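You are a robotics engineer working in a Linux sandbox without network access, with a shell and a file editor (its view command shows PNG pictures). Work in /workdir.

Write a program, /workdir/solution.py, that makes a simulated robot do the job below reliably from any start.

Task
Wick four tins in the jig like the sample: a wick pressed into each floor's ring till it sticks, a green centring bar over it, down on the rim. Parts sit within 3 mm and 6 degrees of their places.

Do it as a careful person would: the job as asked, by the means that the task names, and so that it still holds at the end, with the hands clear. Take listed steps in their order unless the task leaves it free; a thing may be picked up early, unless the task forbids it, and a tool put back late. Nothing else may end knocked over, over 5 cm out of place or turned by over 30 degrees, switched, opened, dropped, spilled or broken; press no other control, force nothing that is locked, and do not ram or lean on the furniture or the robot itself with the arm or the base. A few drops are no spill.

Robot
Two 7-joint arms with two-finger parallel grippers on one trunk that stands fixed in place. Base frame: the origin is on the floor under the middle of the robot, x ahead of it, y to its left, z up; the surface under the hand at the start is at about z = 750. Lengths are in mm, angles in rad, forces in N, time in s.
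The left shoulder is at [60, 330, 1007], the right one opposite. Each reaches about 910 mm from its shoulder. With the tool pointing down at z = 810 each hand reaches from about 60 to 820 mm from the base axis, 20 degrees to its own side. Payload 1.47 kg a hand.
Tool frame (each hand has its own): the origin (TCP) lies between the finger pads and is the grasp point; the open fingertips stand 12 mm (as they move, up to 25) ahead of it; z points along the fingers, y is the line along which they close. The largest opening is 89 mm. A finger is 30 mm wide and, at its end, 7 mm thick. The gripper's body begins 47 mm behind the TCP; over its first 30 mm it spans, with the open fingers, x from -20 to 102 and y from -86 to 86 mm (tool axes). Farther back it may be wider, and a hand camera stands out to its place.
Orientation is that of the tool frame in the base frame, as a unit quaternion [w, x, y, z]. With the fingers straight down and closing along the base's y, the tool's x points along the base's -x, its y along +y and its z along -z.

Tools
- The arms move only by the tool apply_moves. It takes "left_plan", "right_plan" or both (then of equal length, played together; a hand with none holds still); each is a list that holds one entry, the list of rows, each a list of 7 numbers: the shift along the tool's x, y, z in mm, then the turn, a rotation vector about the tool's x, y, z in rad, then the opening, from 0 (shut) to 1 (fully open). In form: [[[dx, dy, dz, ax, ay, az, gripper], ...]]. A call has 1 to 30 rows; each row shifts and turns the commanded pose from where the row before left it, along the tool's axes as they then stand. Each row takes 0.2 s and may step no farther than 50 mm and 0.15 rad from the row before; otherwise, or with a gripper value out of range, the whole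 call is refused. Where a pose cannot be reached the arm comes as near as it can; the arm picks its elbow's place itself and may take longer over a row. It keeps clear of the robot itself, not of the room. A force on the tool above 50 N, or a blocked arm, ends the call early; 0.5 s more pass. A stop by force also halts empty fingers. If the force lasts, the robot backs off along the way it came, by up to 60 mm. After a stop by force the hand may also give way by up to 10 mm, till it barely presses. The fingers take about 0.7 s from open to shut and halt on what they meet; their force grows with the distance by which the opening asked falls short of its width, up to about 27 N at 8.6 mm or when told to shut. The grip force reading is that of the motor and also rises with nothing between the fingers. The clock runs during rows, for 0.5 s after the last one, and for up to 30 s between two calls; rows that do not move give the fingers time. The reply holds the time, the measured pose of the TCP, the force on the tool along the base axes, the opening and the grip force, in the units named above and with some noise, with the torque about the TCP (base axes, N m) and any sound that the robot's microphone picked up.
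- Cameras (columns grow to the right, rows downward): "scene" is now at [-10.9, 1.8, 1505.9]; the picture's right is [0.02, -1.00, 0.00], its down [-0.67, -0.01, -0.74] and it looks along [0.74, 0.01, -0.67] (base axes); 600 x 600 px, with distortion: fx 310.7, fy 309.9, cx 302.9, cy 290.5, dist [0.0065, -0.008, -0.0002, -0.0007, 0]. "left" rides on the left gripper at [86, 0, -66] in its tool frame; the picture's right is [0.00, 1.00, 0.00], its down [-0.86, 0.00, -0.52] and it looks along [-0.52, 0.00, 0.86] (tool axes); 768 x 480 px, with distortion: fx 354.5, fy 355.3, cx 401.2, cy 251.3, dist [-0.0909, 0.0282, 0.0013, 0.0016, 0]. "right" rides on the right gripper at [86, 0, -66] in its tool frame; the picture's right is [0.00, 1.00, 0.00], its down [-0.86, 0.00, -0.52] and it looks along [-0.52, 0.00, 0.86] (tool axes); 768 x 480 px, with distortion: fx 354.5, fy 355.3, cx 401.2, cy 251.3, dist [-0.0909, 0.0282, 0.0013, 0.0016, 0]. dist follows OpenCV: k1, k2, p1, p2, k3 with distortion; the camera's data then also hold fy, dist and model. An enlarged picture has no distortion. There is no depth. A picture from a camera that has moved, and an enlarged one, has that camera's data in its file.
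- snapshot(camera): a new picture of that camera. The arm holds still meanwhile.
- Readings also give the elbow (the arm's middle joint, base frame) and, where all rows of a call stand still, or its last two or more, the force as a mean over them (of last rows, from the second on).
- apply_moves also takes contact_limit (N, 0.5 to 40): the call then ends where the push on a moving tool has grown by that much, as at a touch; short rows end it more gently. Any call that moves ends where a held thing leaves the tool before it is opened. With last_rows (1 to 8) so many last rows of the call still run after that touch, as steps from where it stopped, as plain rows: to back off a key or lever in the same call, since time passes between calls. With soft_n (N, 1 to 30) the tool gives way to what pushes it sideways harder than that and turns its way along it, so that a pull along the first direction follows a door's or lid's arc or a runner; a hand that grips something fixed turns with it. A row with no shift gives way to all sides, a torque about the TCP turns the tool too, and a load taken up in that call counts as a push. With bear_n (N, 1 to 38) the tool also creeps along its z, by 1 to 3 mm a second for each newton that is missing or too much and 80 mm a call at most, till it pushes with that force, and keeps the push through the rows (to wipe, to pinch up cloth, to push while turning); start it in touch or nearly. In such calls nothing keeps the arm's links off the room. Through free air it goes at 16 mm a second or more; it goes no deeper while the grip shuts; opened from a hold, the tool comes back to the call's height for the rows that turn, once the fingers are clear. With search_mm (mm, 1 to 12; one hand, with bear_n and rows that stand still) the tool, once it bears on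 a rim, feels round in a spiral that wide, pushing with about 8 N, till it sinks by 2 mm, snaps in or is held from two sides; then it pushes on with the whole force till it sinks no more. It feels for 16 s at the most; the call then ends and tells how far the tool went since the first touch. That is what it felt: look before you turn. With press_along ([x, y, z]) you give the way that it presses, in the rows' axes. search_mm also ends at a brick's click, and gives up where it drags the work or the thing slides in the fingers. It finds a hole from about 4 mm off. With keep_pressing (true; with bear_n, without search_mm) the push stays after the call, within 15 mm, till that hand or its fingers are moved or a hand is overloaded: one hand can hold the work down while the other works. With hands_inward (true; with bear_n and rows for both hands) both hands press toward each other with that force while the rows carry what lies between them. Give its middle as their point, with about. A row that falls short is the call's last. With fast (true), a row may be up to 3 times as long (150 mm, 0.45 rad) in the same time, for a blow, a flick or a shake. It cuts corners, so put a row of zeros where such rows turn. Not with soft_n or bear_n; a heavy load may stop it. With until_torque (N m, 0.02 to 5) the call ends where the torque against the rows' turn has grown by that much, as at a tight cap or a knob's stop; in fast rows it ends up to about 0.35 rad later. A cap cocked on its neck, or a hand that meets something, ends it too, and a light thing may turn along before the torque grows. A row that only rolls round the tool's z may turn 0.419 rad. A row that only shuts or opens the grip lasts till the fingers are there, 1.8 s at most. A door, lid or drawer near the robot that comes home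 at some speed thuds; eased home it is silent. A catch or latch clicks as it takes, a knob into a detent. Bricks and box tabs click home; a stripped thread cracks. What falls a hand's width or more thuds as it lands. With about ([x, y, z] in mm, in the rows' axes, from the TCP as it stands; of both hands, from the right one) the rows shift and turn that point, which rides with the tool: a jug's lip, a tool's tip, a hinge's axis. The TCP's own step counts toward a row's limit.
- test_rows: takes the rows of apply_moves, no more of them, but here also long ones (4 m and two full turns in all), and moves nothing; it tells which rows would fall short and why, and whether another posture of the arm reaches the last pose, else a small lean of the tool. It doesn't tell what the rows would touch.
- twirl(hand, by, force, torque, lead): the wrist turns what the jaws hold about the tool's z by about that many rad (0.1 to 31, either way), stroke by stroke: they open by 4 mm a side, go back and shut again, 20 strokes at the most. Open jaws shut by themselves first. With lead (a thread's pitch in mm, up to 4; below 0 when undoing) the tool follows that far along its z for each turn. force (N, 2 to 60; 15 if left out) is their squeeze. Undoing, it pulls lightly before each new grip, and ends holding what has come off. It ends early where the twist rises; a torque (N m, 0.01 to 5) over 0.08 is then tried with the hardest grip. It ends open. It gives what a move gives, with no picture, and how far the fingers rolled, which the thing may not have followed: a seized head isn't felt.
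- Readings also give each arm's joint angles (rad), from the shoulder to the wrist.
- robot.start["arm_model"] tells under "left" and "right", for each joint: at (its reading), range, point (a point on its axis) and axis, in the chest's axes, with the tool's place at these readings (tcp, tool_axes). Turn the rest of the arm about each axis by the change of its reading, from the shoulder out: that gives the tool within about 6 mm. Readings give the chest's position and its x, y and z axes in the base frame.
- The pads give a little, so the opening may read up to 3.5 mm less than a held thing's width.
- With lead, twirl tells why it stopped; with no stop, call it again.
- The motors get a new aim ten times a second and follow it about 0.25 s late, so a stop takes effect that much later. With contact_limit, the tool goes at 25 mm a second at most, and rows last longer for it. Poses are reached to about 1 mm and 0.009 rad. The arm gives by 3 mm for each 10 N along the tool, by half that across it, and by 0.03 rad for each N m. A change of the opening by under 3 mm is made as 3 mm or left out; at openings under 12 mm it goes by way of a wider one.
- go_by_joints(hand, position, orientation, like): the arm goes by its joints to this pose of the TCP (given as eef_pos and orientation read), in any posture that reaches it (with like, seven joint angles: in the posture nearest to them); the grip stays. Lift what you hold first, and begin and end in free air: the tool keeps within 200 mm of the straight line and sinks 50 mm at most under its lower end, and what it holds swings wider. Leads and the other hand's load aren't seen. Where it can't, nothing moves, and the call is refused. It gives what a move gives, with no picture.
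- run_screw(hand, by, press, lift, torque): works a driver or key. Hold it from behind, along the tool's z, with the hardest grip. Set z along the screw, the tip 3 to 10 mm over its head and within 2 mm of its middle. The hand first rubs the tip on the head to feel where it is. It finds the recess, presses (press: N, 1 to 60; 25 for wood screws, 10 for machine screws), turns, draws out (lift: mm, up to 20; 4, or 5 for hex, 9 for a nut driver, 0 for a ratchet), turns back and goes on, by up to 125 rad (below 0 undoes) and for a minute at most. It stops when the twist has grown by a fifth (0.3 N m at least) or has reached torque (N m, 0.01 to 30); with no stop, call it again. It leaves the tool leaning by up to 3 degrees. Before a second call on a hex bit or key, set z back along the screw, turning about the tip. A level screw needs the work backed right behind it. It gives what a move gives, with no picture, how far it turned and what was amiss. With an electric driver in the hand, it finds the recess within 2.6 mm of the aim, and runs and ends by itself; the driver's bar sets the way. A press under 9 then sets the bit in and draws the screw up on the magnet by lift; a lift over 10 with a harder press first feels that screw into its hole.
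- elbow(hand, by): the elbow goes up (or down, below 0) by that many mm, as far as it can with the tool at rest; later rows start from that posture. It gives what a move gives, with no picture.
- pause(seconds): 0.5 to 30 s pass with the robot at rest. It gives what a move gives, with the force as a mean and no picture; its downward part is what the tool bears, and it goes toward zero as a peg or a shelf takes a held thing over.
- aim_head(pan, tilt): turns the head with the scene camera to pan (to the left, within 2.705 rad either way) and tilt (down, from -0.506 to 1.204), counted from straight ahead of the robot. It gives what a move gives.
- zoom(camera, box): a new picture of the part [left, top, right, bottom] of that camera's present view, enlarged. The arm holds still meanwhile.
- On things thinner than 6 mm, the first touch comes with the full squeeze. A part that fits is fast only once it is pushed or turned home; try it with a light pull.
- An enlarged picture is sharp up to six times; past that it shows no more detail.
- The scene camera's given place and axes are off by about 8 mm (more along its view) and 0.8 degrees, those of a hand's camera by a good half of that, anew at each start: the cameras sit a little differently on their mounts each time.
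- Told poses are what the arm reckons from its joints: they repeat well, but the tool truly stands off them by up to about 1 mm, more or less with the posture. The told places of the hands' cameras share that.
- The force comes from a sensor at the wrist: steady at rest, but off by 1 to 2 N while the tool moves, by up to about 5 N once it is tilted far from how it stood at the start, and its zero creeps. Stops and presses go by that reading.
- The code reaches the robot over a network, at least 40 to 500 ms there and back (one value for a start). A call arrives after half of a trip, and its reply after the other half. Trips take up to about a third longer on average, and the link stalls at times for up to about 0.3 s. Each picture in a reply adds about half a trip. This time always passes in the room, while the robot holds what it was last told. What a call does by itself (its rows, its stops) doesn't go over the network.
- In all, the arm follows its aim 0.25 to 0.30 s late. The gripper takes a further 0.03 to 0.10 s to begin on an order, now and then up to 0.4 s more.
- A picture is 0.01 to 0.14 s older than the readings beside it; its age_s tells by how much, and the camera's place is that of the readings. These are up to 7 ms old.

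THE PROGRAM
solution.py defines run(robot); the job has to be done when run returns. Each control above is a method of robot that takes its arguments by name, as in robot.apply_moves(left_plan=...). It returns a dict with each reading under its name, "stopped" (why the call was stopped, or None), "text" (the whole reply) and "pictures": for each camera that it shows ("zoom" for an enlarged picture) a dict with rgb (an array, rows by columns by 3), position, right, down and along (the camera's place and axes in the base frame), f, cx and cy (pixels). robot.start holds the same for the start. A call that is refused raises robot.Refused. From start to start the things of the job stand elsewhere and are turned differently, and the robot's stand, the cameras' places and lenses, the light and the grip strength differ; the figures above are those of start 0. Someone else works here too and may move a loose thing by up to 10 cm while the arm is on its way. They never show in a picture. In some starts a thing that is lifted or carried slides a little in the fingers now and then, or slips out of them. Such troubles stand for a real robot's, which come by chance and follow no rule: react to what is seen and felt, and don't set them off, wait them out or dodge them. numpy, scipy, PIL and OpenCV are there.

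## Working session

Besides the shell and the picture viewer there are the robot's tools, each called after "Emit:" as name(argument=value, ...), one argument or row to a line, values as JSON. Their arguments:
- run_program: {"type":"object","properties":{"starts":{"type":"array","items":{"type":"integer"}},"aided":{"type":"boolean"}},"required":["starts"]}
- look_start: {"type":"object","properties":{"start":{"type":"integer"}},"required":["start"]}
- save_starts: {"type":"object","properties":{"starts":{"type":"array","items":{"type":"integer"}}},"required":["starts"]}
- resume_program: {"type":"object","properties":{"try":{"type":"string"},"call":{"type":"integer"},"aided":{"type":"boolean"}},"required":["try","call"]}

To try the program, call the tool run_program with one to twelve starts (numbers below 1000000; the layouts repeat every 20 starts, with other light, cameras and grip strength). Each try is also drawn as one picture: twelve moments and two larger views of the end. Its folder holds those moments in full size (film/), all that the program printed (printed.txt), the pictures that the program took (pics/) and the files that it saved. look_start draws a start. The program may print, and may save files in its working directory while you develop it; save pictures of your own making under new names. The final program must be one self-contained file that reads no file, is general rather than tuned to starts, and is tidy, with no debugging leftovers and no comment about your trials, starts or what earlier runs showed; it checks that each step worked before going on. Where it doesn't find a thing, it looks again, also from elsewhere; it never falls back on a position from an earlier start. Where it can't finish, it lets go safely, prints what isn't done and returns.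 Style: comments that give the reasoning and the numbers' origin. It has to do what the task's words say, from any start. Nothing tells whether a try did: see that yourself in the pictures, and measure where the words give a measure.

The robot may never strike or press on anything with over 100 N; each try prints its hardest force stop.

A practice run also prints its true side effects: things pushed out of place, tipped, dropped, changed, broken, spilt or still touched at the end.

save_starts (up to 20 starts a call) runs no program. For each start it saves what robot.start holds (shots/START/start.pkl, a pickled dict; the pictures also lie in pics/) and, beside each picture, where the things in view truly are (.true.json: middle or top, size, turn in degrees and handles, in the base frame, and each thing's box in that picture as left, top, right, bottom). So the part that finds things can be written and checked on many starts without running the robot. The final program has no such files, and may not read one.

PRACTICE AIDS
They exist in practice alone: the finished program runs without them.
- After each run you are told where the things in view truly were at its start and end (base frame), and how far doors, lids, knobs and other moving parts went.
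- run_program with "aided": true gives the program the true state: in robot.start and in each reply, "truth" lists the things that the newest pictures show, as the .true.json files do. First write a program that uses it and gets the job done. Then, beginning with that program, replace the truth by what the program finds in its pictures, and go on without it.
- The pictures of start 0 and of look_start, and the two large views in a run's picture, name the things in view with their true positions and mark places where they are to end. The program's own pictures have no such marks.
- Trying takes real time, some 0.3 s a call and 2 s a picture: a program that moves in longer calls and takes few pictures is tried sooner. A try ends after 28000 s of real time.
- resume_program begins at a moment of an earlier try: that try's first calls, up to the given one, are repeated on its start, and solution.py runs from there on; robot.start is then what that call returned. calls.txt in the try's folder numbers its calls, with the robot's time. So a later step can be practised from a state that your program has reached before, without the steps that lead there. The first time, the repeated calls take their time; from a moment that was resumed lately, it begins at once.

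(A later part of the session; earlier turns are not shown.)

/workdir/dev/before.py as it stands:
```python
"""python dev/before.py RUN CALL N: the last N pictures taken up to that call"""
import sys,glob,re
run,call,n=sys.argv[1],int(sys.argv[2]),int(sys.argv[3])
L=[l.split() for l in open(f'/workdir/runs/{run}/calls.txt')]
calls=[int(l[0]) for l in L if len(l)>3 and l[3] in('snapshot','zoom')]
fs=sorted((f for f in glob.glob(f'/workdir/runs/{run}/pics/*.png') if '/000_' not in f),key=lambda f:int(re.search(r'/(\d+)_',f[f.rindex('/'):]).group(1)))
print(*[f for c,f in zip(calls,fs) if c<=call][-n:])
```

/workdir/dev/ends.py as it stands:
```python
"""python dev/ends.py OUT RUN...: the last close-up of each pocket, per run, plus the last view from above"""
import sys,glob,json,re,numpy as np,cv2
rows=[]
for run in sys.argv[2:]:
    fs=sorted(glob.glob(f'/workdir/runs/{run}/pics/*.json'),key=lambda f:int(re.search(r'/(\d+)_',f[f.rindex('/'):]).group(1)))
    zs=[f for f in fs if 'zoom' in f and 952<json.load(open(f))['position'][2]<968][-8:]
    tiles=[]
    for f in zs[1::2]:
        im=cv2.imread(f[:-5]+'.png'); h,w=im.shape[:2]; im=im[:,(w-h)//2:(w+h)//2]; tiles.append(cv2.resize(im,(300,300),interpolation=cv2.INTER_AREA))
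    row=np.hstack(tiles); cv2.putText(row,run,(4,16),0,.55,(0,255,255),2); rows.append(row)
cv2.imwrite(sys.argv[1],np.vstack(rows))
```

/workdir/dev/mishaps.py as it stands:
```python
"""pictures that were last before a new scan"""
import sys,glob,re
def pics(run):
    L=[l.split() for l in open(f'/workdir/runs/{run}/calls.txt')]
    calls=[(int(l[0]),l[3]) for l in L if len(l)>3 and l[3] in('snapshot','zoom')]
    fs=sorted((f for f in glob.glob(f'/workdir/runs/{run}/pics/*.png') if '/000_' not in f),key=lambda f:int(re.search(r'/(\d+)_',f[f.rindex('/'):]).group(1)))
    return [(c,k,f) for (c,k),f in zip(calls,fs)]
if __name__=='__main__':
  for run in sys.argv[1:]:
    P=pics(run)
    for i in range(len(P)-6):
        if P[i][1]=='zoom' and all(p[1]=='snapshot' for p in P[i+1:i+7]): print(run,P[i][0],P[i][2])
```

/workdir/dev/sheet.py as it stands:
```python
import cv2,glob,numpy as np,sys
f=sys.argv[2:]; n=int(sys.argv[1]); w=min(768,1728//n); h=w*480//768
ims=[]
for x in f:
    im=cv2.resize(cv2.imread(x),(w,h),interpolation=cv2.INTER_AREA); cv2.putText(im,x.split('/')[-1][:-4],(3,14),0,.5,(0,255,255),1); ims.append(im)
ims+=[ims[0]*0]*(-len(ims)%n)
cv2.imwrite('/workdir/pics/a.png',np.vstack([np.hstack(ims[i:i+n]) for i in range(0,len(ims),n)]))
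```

View /workdir/pics/a.png

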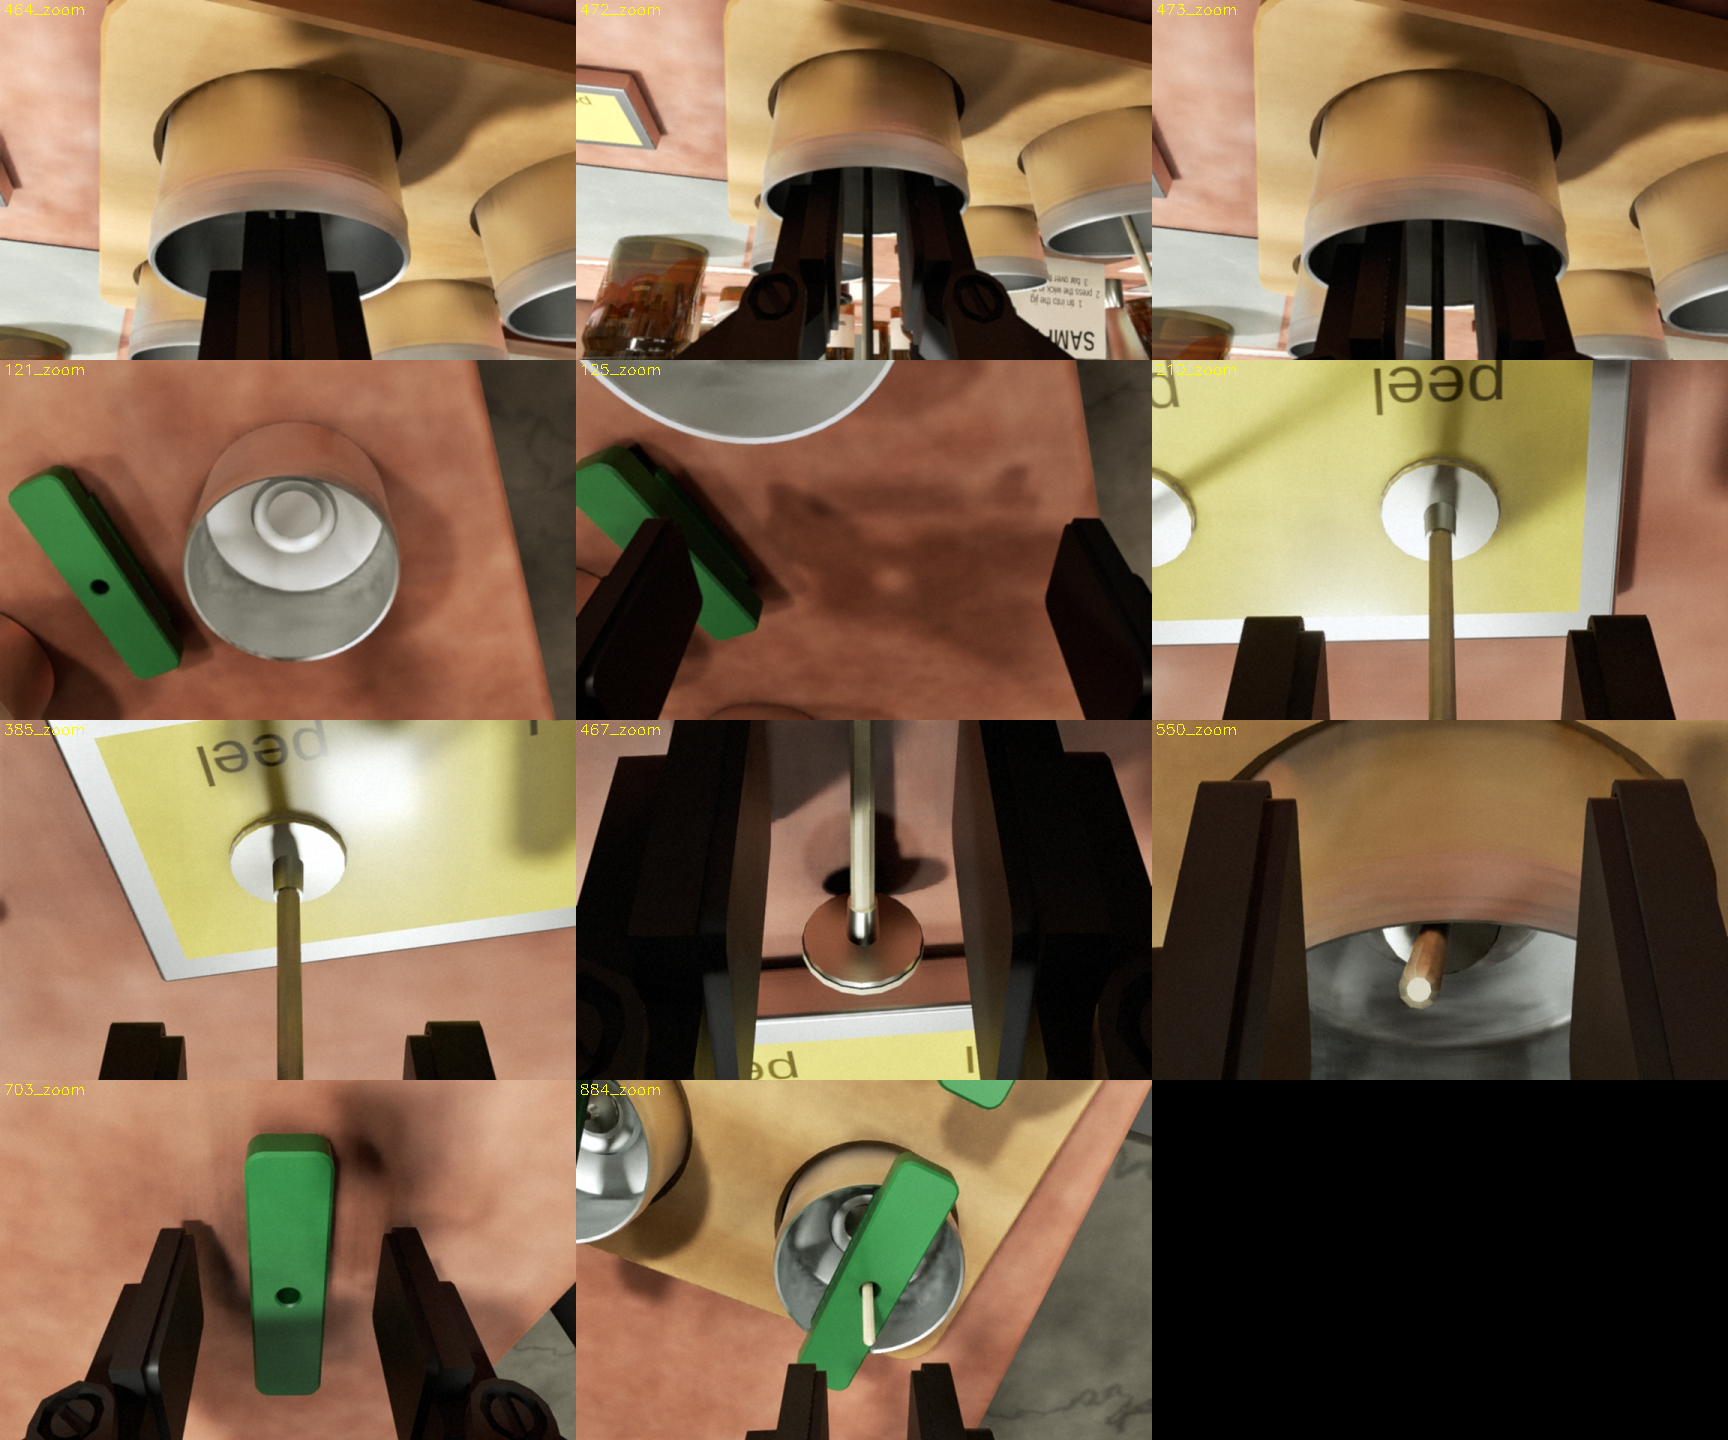

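View /workdir/runs/081_start4709/film.png

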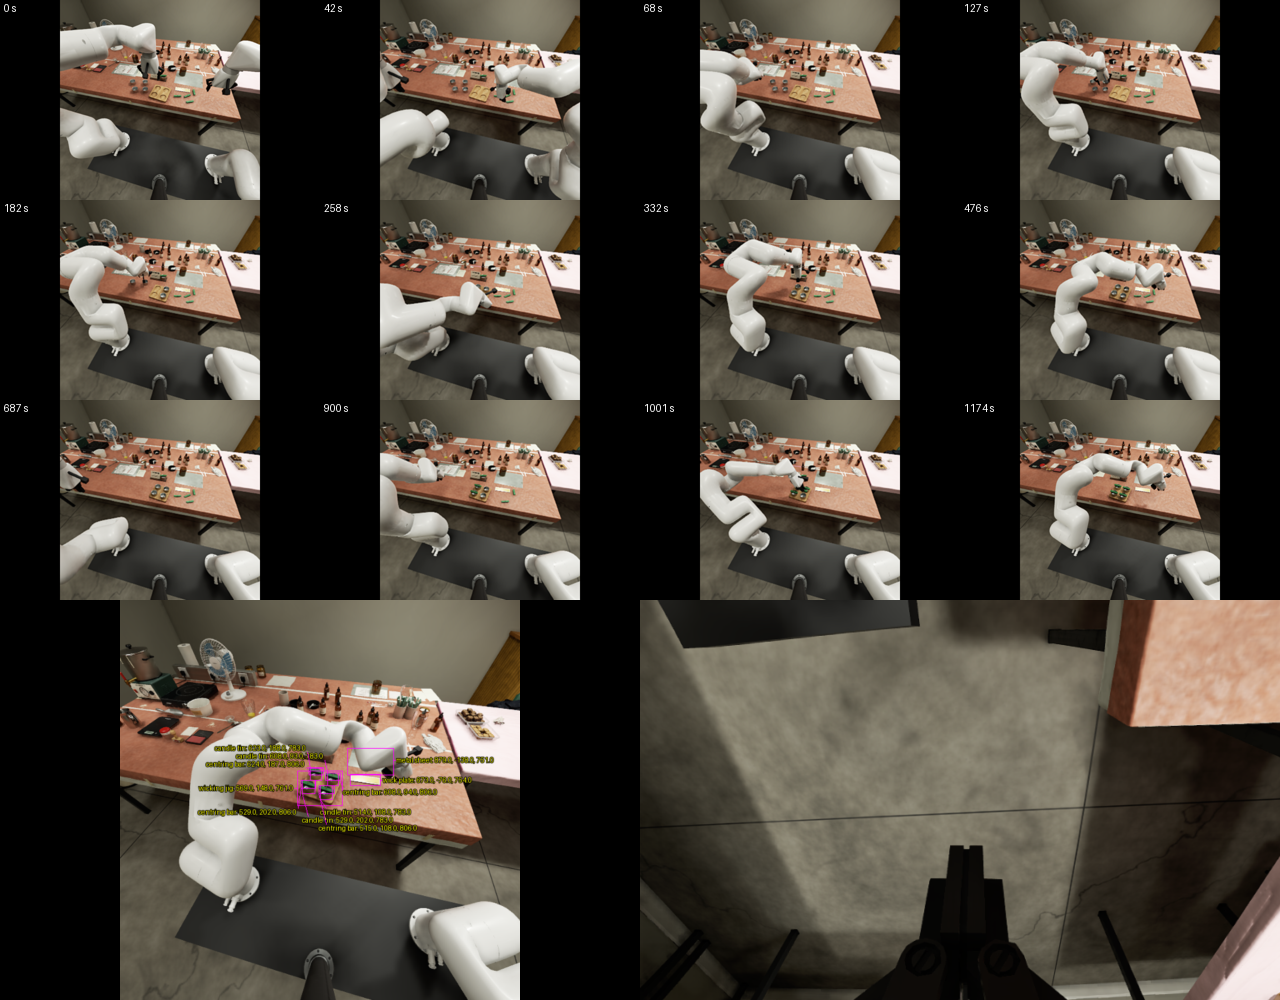

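Emit:
run_program(
  starts=[6001,6105,6211,6313,6416,6517,6618,6719],
)

```text
start 6001: the program ran to its end; ended at 1098 s after 791 calls; force stops 0; side effects: none; picture: runs/082_start6001/film.png
truly, at the start (base frame, mm): wicking jig middle [465.0, 140.0, 761.0], turned -90.0 degrees; candle tin middle [409.0, 394.0, 771.0], turned -32.0 degrees; tabbed wick middle [499.0, -58.0, 796.0], turned -104.0 degrees; centring bar middle [389.0, -91.0, 758.0], turned 39.0 degrees; candle tin middle [306.0, 288.0, 771.0], turned 174.0 degrees; tabbed wick middle [490.0, -95.0, 796.0], turned -104.0 degrees; centring bar middle [302.0, 165.0, 758.0], turned -160.0 degrees; candle tin middle [468.0, 279.0, 771.0], turned -87.0 degrees; tabbed wick middle [481.0, -132.0, 796.0], turned -104.0 degrees; centring bar middle [289.0, -92.0, 758.0], turned 63.0 degrees; candle tin middle [454.0, 485.0, 771.0], turned 172.0 degrees; tabbed wick middle [472.0, -169.0, 796.0], turned -104.0 degrees; centring bar middle [336.0, 12.0, 758.0], turned -79.0 degrees; wick plate middle [482.0, -113.0, 754.0], turned -104.0 degrees; metal sheet middle [679.0, -138.0, 751.0], turned -93.0 degrees; sample board middle [661.0, 167.0, 793.0], turned -105.0 degrees
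truly, at the end (base frame, mm): wicking jig middle [465.0, 140.0, 761.0], turned -90.0 degrees; candle tin middle [417.0, 187.0, 783.0], turned -61.0 degrees; centring bar middle [511.0, 93.0, 806.0], turned 91.0 degrees; candle tin middle [417.0, 92.0, 783.0], turned 147.0 degrees; centring bar middle [512.0, 187.0, 806.0], turned -89.0 degrees; candle tin middle [512.0, 93.0, 783.0], turned -111.0 degrees; tabbed wick middle [511.0, 92.0, 803.0], turned -152.0 degrees; centring bar middle [416.0, 92.0, 806.0], turned 88.0 degrees; candle tin middle [512.0, 187.0, 783.0], turned 132.0 degrees; tabbed wick middle [417.0, 92.0, 803.0], turned -97.0 degrees; centring bar middle [417.0, 188.0, 806.0], turned -90.0 degrees; wick plate middle [480.0, -112.0, 754.0], turned -103.0 degrees; metal sheet middle [679.0, -138.0, 751.0], turned -93.0 degrees; candle jar middle [739.0, -51.0, 798.0], turned -20.0 degrees; scent strip middle [824.0, -338.0, 750.0], turned 8.0 degrees; sample board middle [661.0, 167.0, 793.0], turned -105.0 degrees
truly, parts that move: spray button slides from 0 (shut) to 4 (open) mm: -0 at the start, -0 to -0 on the way, -0 at the end
All four tins are wicked.

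start 6105: the program ran to its end; ended at 735 s after 656 calls; force stops 0; side effects: none; picture: runs/082_start6105/film.png
truly, at the start (base frame, mm): wicking jig middle [549.0, 216.0, 761.0], turned -79.0 degrees; candle tin middle [608.0, 390.0, 771.0], turned 94.0 degrees; tabbed wick middle [630.0, 68.0, 796.0], turned -87.0 degrees; centring bar middle [539.0, 58.0, 758.0], turned 2.0 degrees; candle tin middle [616.0, 624.0, 771.0], turned 86.0 degrees; tabbed wick middle [632.0, 30.0, 796.0], turned -87.0 degrees; centring bar middle [449.0, 32.0, 758.0], turned 121.0 degrees; candle tin middle [583.0, 537.0, 771.0], turned -112.0 degrees; tabbed wick middle [634.0, -8.0, 796.0], turned -87.0 degrees; centring bar middle [517.0, -42.0, 758.0], turned 65.0 degrees; candle tin middle [479.0, 489.0, 771.0], turned 87.0 degrees; tabbed wick middle [637.0, -46.0, 796.0], turned -87.0 degrees; centring bar middle [449.0, -85.0, 758.0], turned -75.0 degrees; wick plate middle [630.0, 11.0, 754.0], turned -87.0 degrees
truly, at the end (base frame, mm): wicking jig middle [549.0, 216.0, 761.0], turned -79.0 degrees; candle tin middle [511.0, 160.0, 783.0], turned 78.0 degrees; centring bar middle [586.0, 272.0, 806.0], turned 100.0 degrees; candle tin middle [586.0, 272.0, 783.0], turned 57.0 degrees; centring bar middle [493.0, 253.0, 806.0], turned 101.0 degrees; candle tin middle [493.0, 253.0, 783.0], turned -141.0 degrees; tabbed wick middle [604.0, 179.0, 803.0], turned -133.0 degrees; centring bar middle [604.0, 178.0, 806.0], turned 103.0 degrees; candle tin middle [604.0, 179.0, 783.0], turned 47.0 degrees; tabbed wick middle [511.0, 160.0, 803.0], turned -75.0 degrees; centring bar middle [511.0, 161.0, 806.0], turned -79.0 degrees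; wick plate middle [629.0, 12.0, 754.0], turned -87.0 degrees; metal sheet middle [829.0, -38.0, 751.0], turned -93.0 degrees; candle jar middle [889.0, 49.0, 798.0], turned -20.0 degrees
truly, parts that move: spray button slides from 0 (shut) to 4 (open) mm: -0 at the start, -0 to -0 on the way, -0 at the end
All four tins are wicked.

start 6211: the program ran to its end; ended at 812 s after 661 calls; force stops 0; side effects: none; picture: runs/082_start6211/film.png
truly, at the start (base frame, mm): wicking jig middle [574.0, 200.0, 761.0], turned -80.0 degrees; candle tin middle [569.0, 369.0, 771.0], turned -102.0 degrees; tabbed wick middle [579.0, -17.0, 796.0], turned -88.0 degrees; centring bar middle [403.0, 246.0, 758.0], turned -110.0 degrees; candle tin middle [441.0, 545.0, 771.0], turned -75.0 degrees; tabbed wick middle [580.0, -55.0, 796.0], turned -88.0 degrees; centring bar middle [430.0, 25.0, 758.0], turned -116.0 degrees; candle tin middle [406.0, 367.0, 771.0], turned -136.0 degrees; tabbed wick middle [582.0, -93.0, 796.0], turned -88.0 degrees; centring bar middle [482.0, -47.0, 758.0], turned 4.0 degrees; candle tin middle [512.0, 454.0, 771.0], turned -83.0 degrees; tabbed wick middle [583.0, -131.0, 796.0], turned -88.0 degrees; centring bar middle [432.0, -154.0, 758.0], turned 146.0 degrees; wick plate middle [578.0, -74.0, 754.0], turned -88.0 degrees; metal sheet middle [779.0, -88.0, 751.0], turned -93.0 degrees; candle jar middle [839.0, -1.0, 798.0], turned -20.0 degrees
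truly, at the end (base frame, mm): wicking jig middle [574.0, 200.0, 761.0], turned -80.0 degrees; candle tin middle [629.0, 161.0, 783.0], turned -122.0 degrees; tabbed wick middle [613.0, 255.0, 803.0], turned -122.0 degrees; centring bar middle [613.0, 255.0, 806.0], turned -80.0 degrees; candle tin middle [612.0, 255.0, 783.0], turned -113.0 degrees; centring bar middle [519.0, 238.0, 806.0], turned -79.0 degrees; candle tin middle [535.0, 145.0, 783.0], turned -161.0 degrees; tabbed wick middle [630.0, 161.0, 803.0], turned -135.0 degrees; centring bar middle [630.0, 161.0, 806.0], turned 101.0 degrees; candle tin middle [518.0, 238.0, 783.0], turned -101.0 degrees; tabbed wick middle [536.0, 145.0, 803.0], turned -58.0 degrees; centring bar middle [535.0, 144.0, 806.0], turned 100.0 degrees; wick plate middle [578.0, -74.0, 754.0], turned -88.0 degrees; metal sheet middle [779.0, -88.0, 751.0], turned -93.0 degrees; candle jar middle [839.0, -1.0, 798.0], turned -20.0 degrees; scent strip middle [931.0, -248.0, 750.0], turned 21.0 degrees
All four tins are wicked.

start 6313: the program ran to its end; ended at 685 s after 588 calls; force stops 0; side effects: none; picture: runs/082_start6313/film.png
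truly, at the start (base frame, mm): wicking jig middle [465.0, 40.0, 761.0], turned -90.0 degrees; candle tin middle [381.0, 339.0, 771.0], turned 8.0 degrees; tabbed wick middle [491.0, -129.0, 796.0], turned -93.0 degrees; centring bar middle [316.0, -242.0, 758.0], turned 95.0 degrees; candle tin middle [462.0, 289.0, 771.0], turned -88.0 degrees; tabbed wick middle [489.0, -167.0, 796.0], turned -93.0 degrees; centring bar middle [375.0, -145.0, 758.0], turned 15.0 degrees; candle tin middle [366.0, 220.0, 771.0], turned -79.0 degrees; tabbed wick middle [486.0, -205.0, 796.0], turned -93.0 degrees; centring bar middle [319.0, -6.0, 758.0], turned 35.0 degrees; candle tin middle [314.0, 105.0, 771.0], turned 91.0 degrees; tabbed wick middle [484.0, -242.0, 796.0], turned -93.0 degrees; centring bar middle [387.0, -244.0, 758.0], turned 178.0 degrees; wick plate middle [484.0, -185.0, 754.0], turned -93.0 degrees; sample board middle [648.0, 49.0, 793.0], turned -93.0 degrees; spray button middle [775.0, 106.0, 854.0], slid to -0.0 (shut 0.0, open 4.0)
truly, at the end (base frame, mm): wicking jig middle [465.0, 40.0, 761.0], turned -90.0 degrees; candle tin middle [512.0, 87.0, 783.0], turned -28.0 degrees; centring bar middle [416.0, -7.0, 806.0], turned 91.0 degrees; candle tin middle [417.0, 87.0, 783.0], turned -92.0 degrees; centring bar middle [417.0, 87.0, 806.0], turned 90.0 degrees; candle tin middle [512.0, -7.0, 783.0], turned -91.0 degrees; tabbed wick middle [511.0, -8.0, 803.0], turned -152.0 degrees; candle tin middle [416.0, -7.0, 783.0], turned 92.0 degrees; tabbed wick middle [416.0, -8.0, 803.0], turned -81.0 degrees; centring bar middle [511.0, -8.0, 806.0], turned -89.0 degrees; wick plate middle [484.0, -185.0, 754.0], turned -93.0 degrees;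 metal sheet middle [679.0, -238.0, 751.0], turned -93.0 degrees; candle jar middle [739.0, -151.0, 798.0], turned -20.0 degrees; sample board middle [648.0, 49.0, 793.0], turned -93.0 degrees; scent strip middle [783.0, -49.0, 783.0], turned -120.0 degrees
truly, parts that move: spray button slides from 0 (shut) to 4 (open) mm: -0 at the start, -0 to -0 on the way, -0 at the end
All four tins are wicked.

start 6416: the program ran to its end; ended at 698 s after 634 calls; force stops 0; side effects: none; picture: runs/082_start6416/film.png
truly, at the start (base frame, mm): wicking jig middle [565.0, 240.0, 761.0], turned -90.0 degrees; candle tin middle [469.0, 455.0, 771.0], turned -90.0 degrees; tabbed wick middle [583.0, 36.0, 796.0], turned -87.0 degrees; centring bar middle [410.0, 195.0, 758.0], turned 119.0 degrees; candle tin middle [449.0, 591.0, 771.0], turned -111.0 degrees; tabbed wick middle [585.0, -2.0, 796.0], turned -87.0 degrees; centring bar middle [397.0, 61.0, 758.0], turned -87.0 degrees; candle tin middle [567.0, 401.0, 771.0], turned 133.0 degrees; tabbed wick middle [587.0, -40.0, 796.0], turned -87.0 degrees; centring bar middle [479.0, -53.0, 758.0], turned -38.0 degrees; candle tin middle [416.0, 320.0, 771.0], turned 145.0 degrees; tabbed wick middle [589.0, -78.0, 796.0], turned -87.0 degrees; centring bar middle [500.0, 32.0, 758.0], turned -15.0 degrees; wick plate middle [583.0, -21.0, 754.0], turned -87.0 degrees; metal sheet middle [779.0, -38.0, 751.0], turned -93.0 degrees; candle jar middle [839.0, 49.0, 798.0], turned -20.0 degrees
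truly, at the end (base frame, mm): wicking jig middle [565.0, 240.0, 761.0], turned -90.0 degrees; candle tin middle [517.0, 288.0, 783.0], turned -103.0 degrees; centring bar middle [612.0, 288.0, 806.0], turned 89.0 degrees; candle tin middle [612.0, 287.0, 783.0], turned -147.0 degrees; centring bar middle [517.0, 288.0, 806.0], turned -90.0 degrees; candle tin middle [612.0, 192.0, 783.0], turned 115.0 degrees; tabbed wick middle [613.0, 192.0, 803.0], turned -132.0 degrees; centring bar middle [517.0, 193.0, 806.0], turned -91.0 degrees; candle tin middle [516.0, 193.0, 783.0], turned 133.0 degrees; tabbed wick middle [516.0, 193.0, 803.0], turned -70.0 degrees; centring bar middle [612.0, 192.0, 806.0], turned 89.0 degrees; wick plate middle [582.0, -21.0, 754.0], turned -87.0 degrees; metal sheet middle [779.0, -38.0, 751.0], turned -93.0 degrees; candle jar middle [839.0, 49.0, 798.0], turned -20.0 degrees; scent strip middle [931.0, -198.0, 750.0], turned 21.0 degrees; scent strip middle [924.0, -238.0, 750.0], turned 8.0 degrees
All four tins are wicked.

start 6517: the program ran to its end; ended at 802 s after 617 calls; force stops 0; side effects: none; picture: runs/082_start6517/film.png
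truly, at the start (base frame, mm): wicking jig middle [565.0, 201.0, 761.0], turned 0.0 degrees; candle tin middle [597.0, 489.0, 771.0], turned -163.0 degrees; tabbed wick middle [555.0, 37.0, 796.0], turned -83.0 degrees; centring bar middle [413.0, 142.0, 758.0], turned -25.0 degrees; candle tin middle [427.0, 355.0, 771.0], turned 177.0 degrees; tabbed wick middle [560.0, -1.0, 796.0], turned -83.0 degrees; centring bar middle [419.0, 250.0, 758.0], turned 49.0 degrees; candle tin middle [527.0, 361.0, 771.0], turned -18.0 degrees; tabbed wick middle [564.0, -39.0, 796.0], turned -83.0 degrees; centring bar middle [446.0, 5.0, 758.0], turned 158.0 degrees; candle tin middle [502.0, 617.0, 771.0], turned 174.0 degrees; tabbed wick middle [569.0, -76.0, 796.0], turned -83.0 degrees; centring bar middle [442.0, -87.0, 758.0], turned 62.0 degrees; wick plate middle [559.0, -20.0, 754.0], turned -83.0 degrees
truly, at the end (base frame, mm): wicking jig middle [564.0, 201.0, 761.0], turned -1.0 degrees; candle tin middle [517.0, 249.0, 783.0], turned 168.0 degrees; tabbed wick middle [611.0, 248.0, 803.0], turned -125.0 degrees; centring bar middle [517.0, 250.0, 806.0], turned -89.0 degrees; candle tin middle [515.0, 154.0, 783.0], turned 157.0 degrees; centring bar middle [611.0, 248.0, 806.0], turned 91.0 degrees; candle tin middle [610.0, 154.0, 783.0], turned -38.0 degrees; tabbed wick middle [610.0, 154.0, 803.0], turned -140.0 degrees; centring bar middle [610.0, 154.0, 806.0], turned 90.0 degrees; candle tin middle [611.0, 249.0, 783.0], turned 141.0 degrees; tabbed wick middle [515.0, 154.0, 803.0], turned -65.0 degrees; centring bar middle [515.0, 154.0, 806.0], turned 90.0 degrees; wick plate middle [557.0, -20.0, 754.0], turned -83.0 degrees; metal sheet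 middle [779.0, -38.0, 751.0], turned -93.0 degrees; candle jar middle [839.0, 49.0, 798.0], turned -20.0 degrees; scent strip middle [924.0, -238.0, 750.0], turned 8.0 degrees
All four tins are wicked.

start 6618: the program ran to its end; ended at 965 s after 661 calls; force stops 0; side effects: none; picture: runs/082_start6618/film.png
truly, at the start (base frame, mm): wicking jig middle [615.0, 190.0, 761.0], turned -90.0 degrees; candle tin middle [640.0, 528.0, 771.0], turned 144.0 degrees; tabbed wick middle [630.0, 17.0, 796.0], turned -86.0 degrees; centring bar middle [478.0, 67.0, 758.0], turned 87.0 degrees; candle tin middle [535.0, 477.0, 771.0], turned -157.0 degrees; tabbed wick middle [633.0, -21.0, 796.0], turned -86.0 degrees; centring bar middle [467.0, 307.0, 758.0], turned -43.0 degrees; candle tin middle [441.0, 408.0, 771.0], turned 11.0 degrees; tabbed wick middle [636.0, -58.0, 796.0], turned -86.0 degrees; centring bar middle [545.0, -75.0, 758.0], turned 175.0 degrees; candle tin middle [611.0, 364.0, 771.0], turned 82.0 degrees; tabbed wick middle [639.0, -96.0, 796.0], turned -86.0 degrees; centring bar middle [532.0, -148.0, 758.0], turned -86.0 degrees; wick plate middle [632.0, -40.0, 754.0], turned -86.0 degrees
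truly, at the end (base frame, mm): wicking jig middle [615.0, 190.0, 761.0], turned -90.0 degrees; candle tin middle [662.0, 237.0, 783.0], turned 116.0 degrees; tabbed wick middle [663.0, 236.0, 803.0], turned -144.0 degrees; centring bar middle [568.0, 238.0, 806.0], turned 91.0 degrees; candle tin middle [567.0, 238.0, 783.0], turned 174.0 degrees; centring bar middle [663.0, 237.0, 806.0], turned -90.0 degrees; candle tin middle [663.0, 142.0, 783.0], turned -16.0 degrees; tabbed wick middle [662.0, 142.0, 803.0], turned -144.0 degrees; centring bar middle [663.0, 142.0, 806.0], turned -89.0 degrees; candle tin middle [567.0, 142.0, 783.0], turned 60.0 degrees; tabbed wick middle [568.0, 142.0, 803.0], turned -69.0 degrees; centring bar middle [568.0, 143.0, 806.0], turned -91.0 degrees; wick plate middle [632.0, -40.0, 754.0], turned -86.0 degrees; metal sheet middle [829.0, -88.0, 751.0], turned -93.0 degrees; candle jar middle [889.0, -1.0, 798.0], turned -20.0 degrees; scent strip middle [981.0, -248.0, 750.0], turned 21.0 degrees
Looking again: the hand met something on its way to the tin.
All four tins are wicked.

start 6719: the program ran to its end; ended at 828 s after 638 calls; force stops 0; side effects: none; picture: runs/082_start6719/film.png
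truly, at the start (base frame, mm): wicking jig middle [515.0, 140.0, 761.0], turned -90.0 degrees; candle tin middle [331.0, 216.0, 771.0], turned -157.0 degrees; tabbed wick middle [523.0, -27.0, 796.0], turned -89.0 degrees; centring bar middle [369.0, 104.0, 758.0], turned 113.0 degrees; candle tin middle [489.0, 405.0, 771.0], turned -144.0 degrees; tabbed wick middle [524.0, -65.0, 796.0], turned -89.0 degrees; centring bar middle [365.0, -165.0, 758.0], turned 75.0 degrees; candle tin middle [482.0, 306.0, 771.0], turned -73.0 degrees; tabbed wick middle [524.0, -103.0, 796.0], turned -89.0 degrees; centring bar middle [427.0, -119.0, 758.0], turned 73.0 degrees; candle tin middle [393.0, 401.0, 771.0], turned 89.0 degrees; tabbed wick middle [525.0, -141.0, 796.0], turned -89.0 degrees; centring bar middle [404.0, -32.0, 758.0], turned 156.0 degrees; wick plate middle [521.0, -84.0, 754.0], turned -89.0 degrees
truly, at the end (base frame, mm): wicking jig middle [515.0, 140.0, 761.0], turned -90.0 degrees; candle tin middle [467.0, 92.0, 783.0], turned -162.0 degrees; tabbed wick middle [562.0, 188.0, 803.0], turned -131.0 degrees; centring bar middle [562.0, 187.0, 806.0], turned 90.0 degrees; candle tin middle [561.0, 187.0, 783.0], turned -173.0 degrees; centring bar middle [467.0, 91.0, 806.0], turned 90.0 degrees; candle tin middle [562.0, 92.0, 783.0], turned -96.0 degrees; tabbed wick middle [562.0, 92.0, 803.0], turned -149.0 degrees; centring bar middle [563.0, 92.0, 806.0], turned 91.0 degrees; candle tin middle [467.0, 187.0, 783.0], turned 63.0 degrees; tabbed wick middle [466.0, 91.0, 803.0], turned -74.0 degrees; centring bar middle [466.0, 187.0, 806.0], turned -88.0 degrees; wick plate middle [522.0, -84.0, 754.0], turned -89.0 degrees; metal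 sheet middle [729.0, -138.0, 751.0], turned -93.0 degrees; candle jar middle [789.0, -51.0, 798.0], turned -20.0 degrees; scent strip middle [874.0, -338.0, 750.0], turned 8.0 degrees
All four tins are wicked.
```

```bash
cd /workdir; python dev/ends.py /tmp/e1.png 082_start6001 082_start6105 082_start6211 082_start6313; python dev/ends.py /tmp/e2.png 082_start6416 082_start6517 082_start6618 082_start6719; python - <<'E'
import cv2,numpy as np
cv2.imwrite('/tmp/e3.png',cv2.resize(np.hstack([cv2.imread('/tmp/e1.png'),cv2.imread('/tmp/e2.png')]),None,fx=.8,fy=.8,interpolation=cv2.INTER_AREA))
E
python dev/mishaps.py 082_start6618; c=$(python dev/mishaps.py 082_start6618 | head -1 | cut -d' ' -f2); A=$(python dev/before.py 082_start6618 $c 1); B=$(python dev/before.py 082_start6618 $((c+12)) 2); C=$(python dev/before.py 082_start6313 9999 10 | cut -d' ' -f3-5); python dev/sheet.py 3 $A $B $C; sed -n "$((c-1)),$((c+6))p" runs/082_start6618/calls.txt; cmp solution.py dev/cand3.py && cmp solution.py runs/082_start6719/solution.py && echo same; grep -n "open(\|truth\|import" solution.py
```

```text
082_start6618 161 /workdir/runs/082_start6618/pics/189_zoom.png
082_start6618 521 /workdir/runs/082_start6618/pics/568_zoom.png
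082_start6618 631 /workdir/runs/082_start6618/pics/681_zoom.png
160 256.7 s apply_moves
161 257.1 s zoom
162 258.4 s apply_moves
163 262.1 s apply_moves
164 263.9 s apply_moves
165 264.2 s test_rows
166 269.4 s apply_moves
167 269.8 s snapshot
same
7:from collections import namedtuple
8:from contextlib import suppress
9:from functools import cached_property, lru_cache, partial
10:from itertools import combinations, product
11:from operator import itemgetter
13:import cv2
14:import numpy as np
15:from scipy import ndimage
16:from scipy.signal import fftconvolve
17:from scipy.spatial.transform import Rotation
```

View /tmp/e3.png

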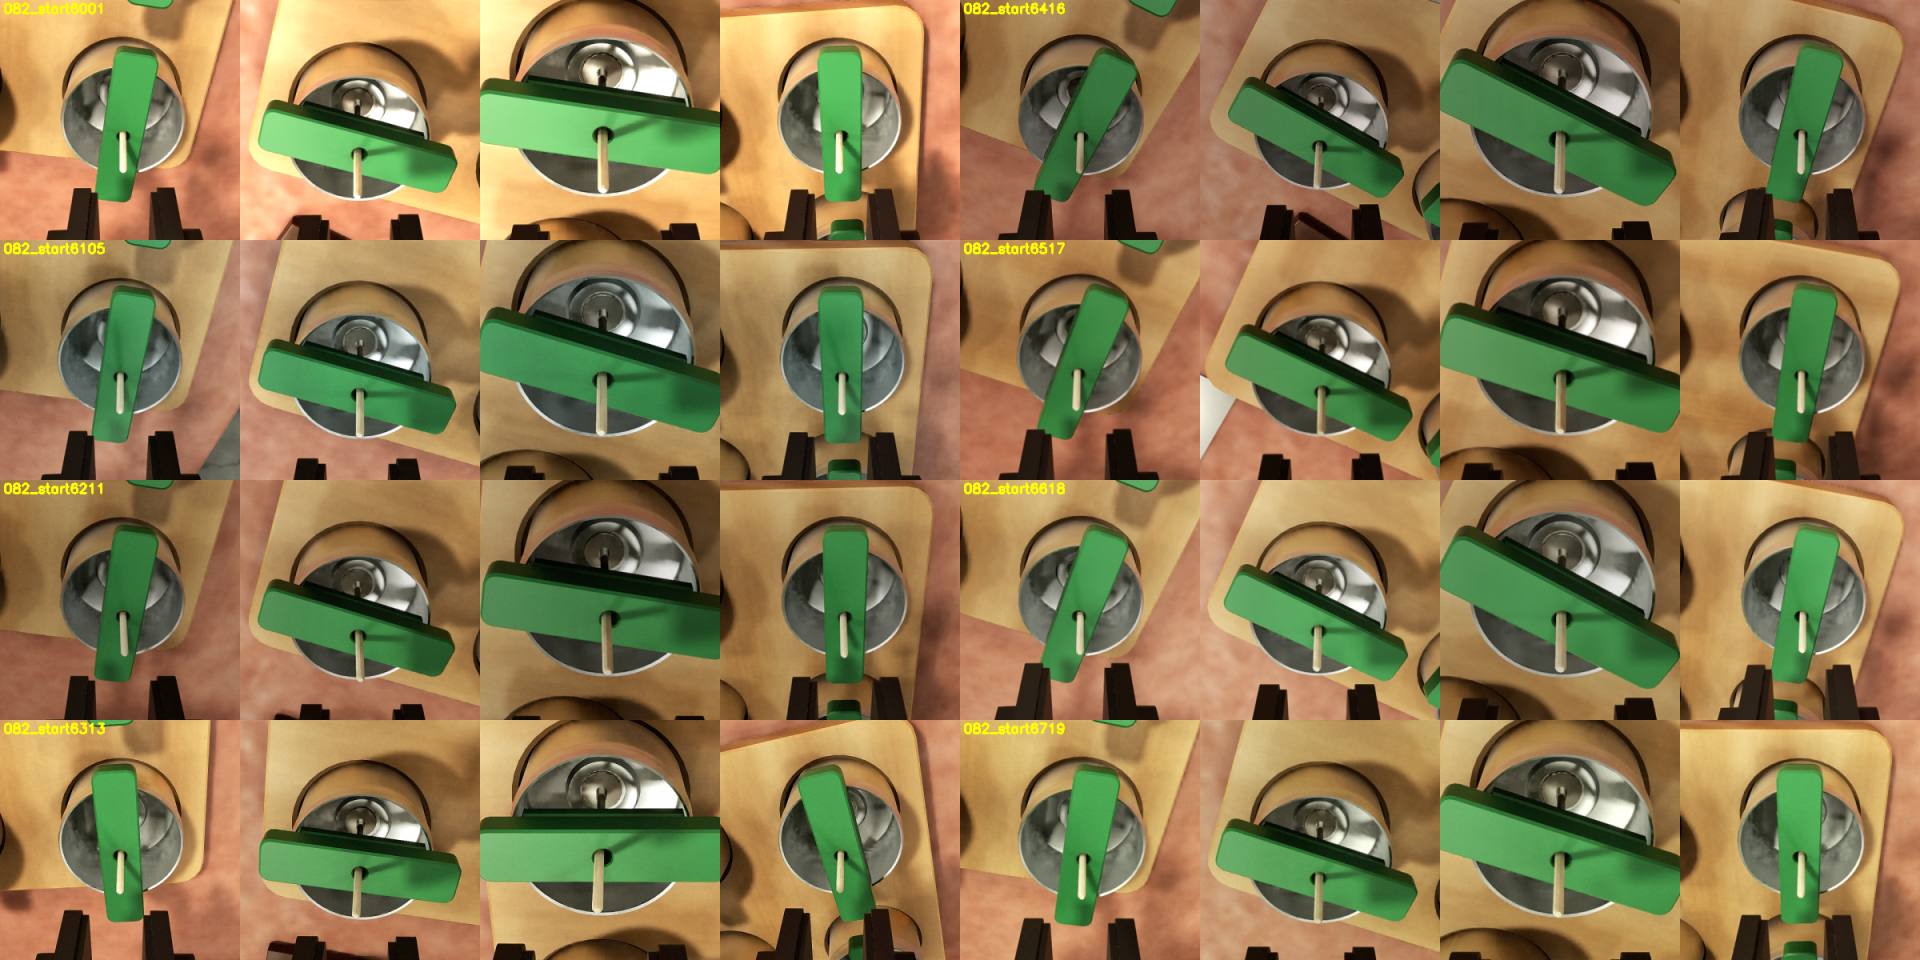

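View /workdir/pics/a.png

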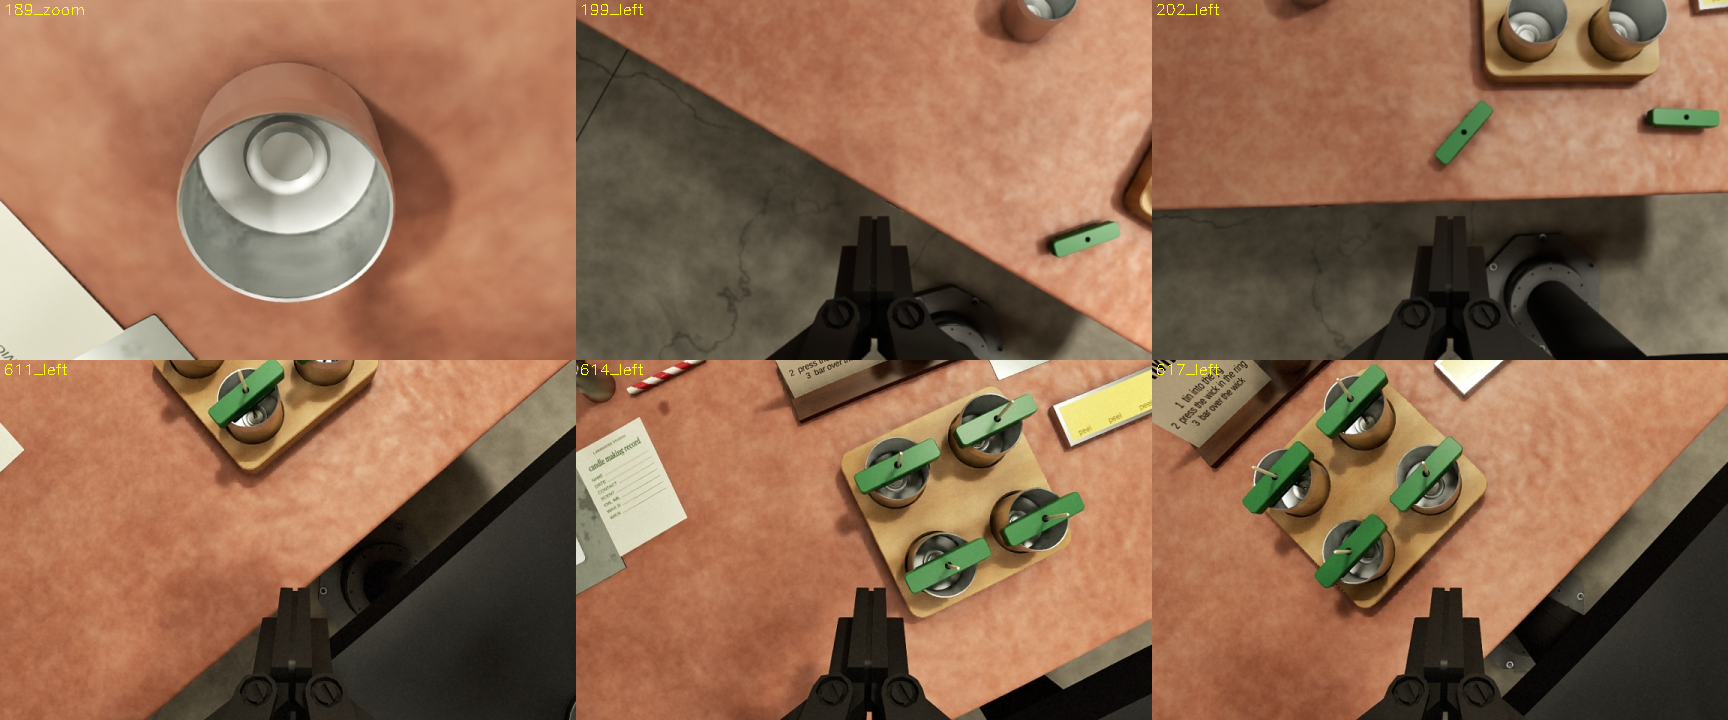

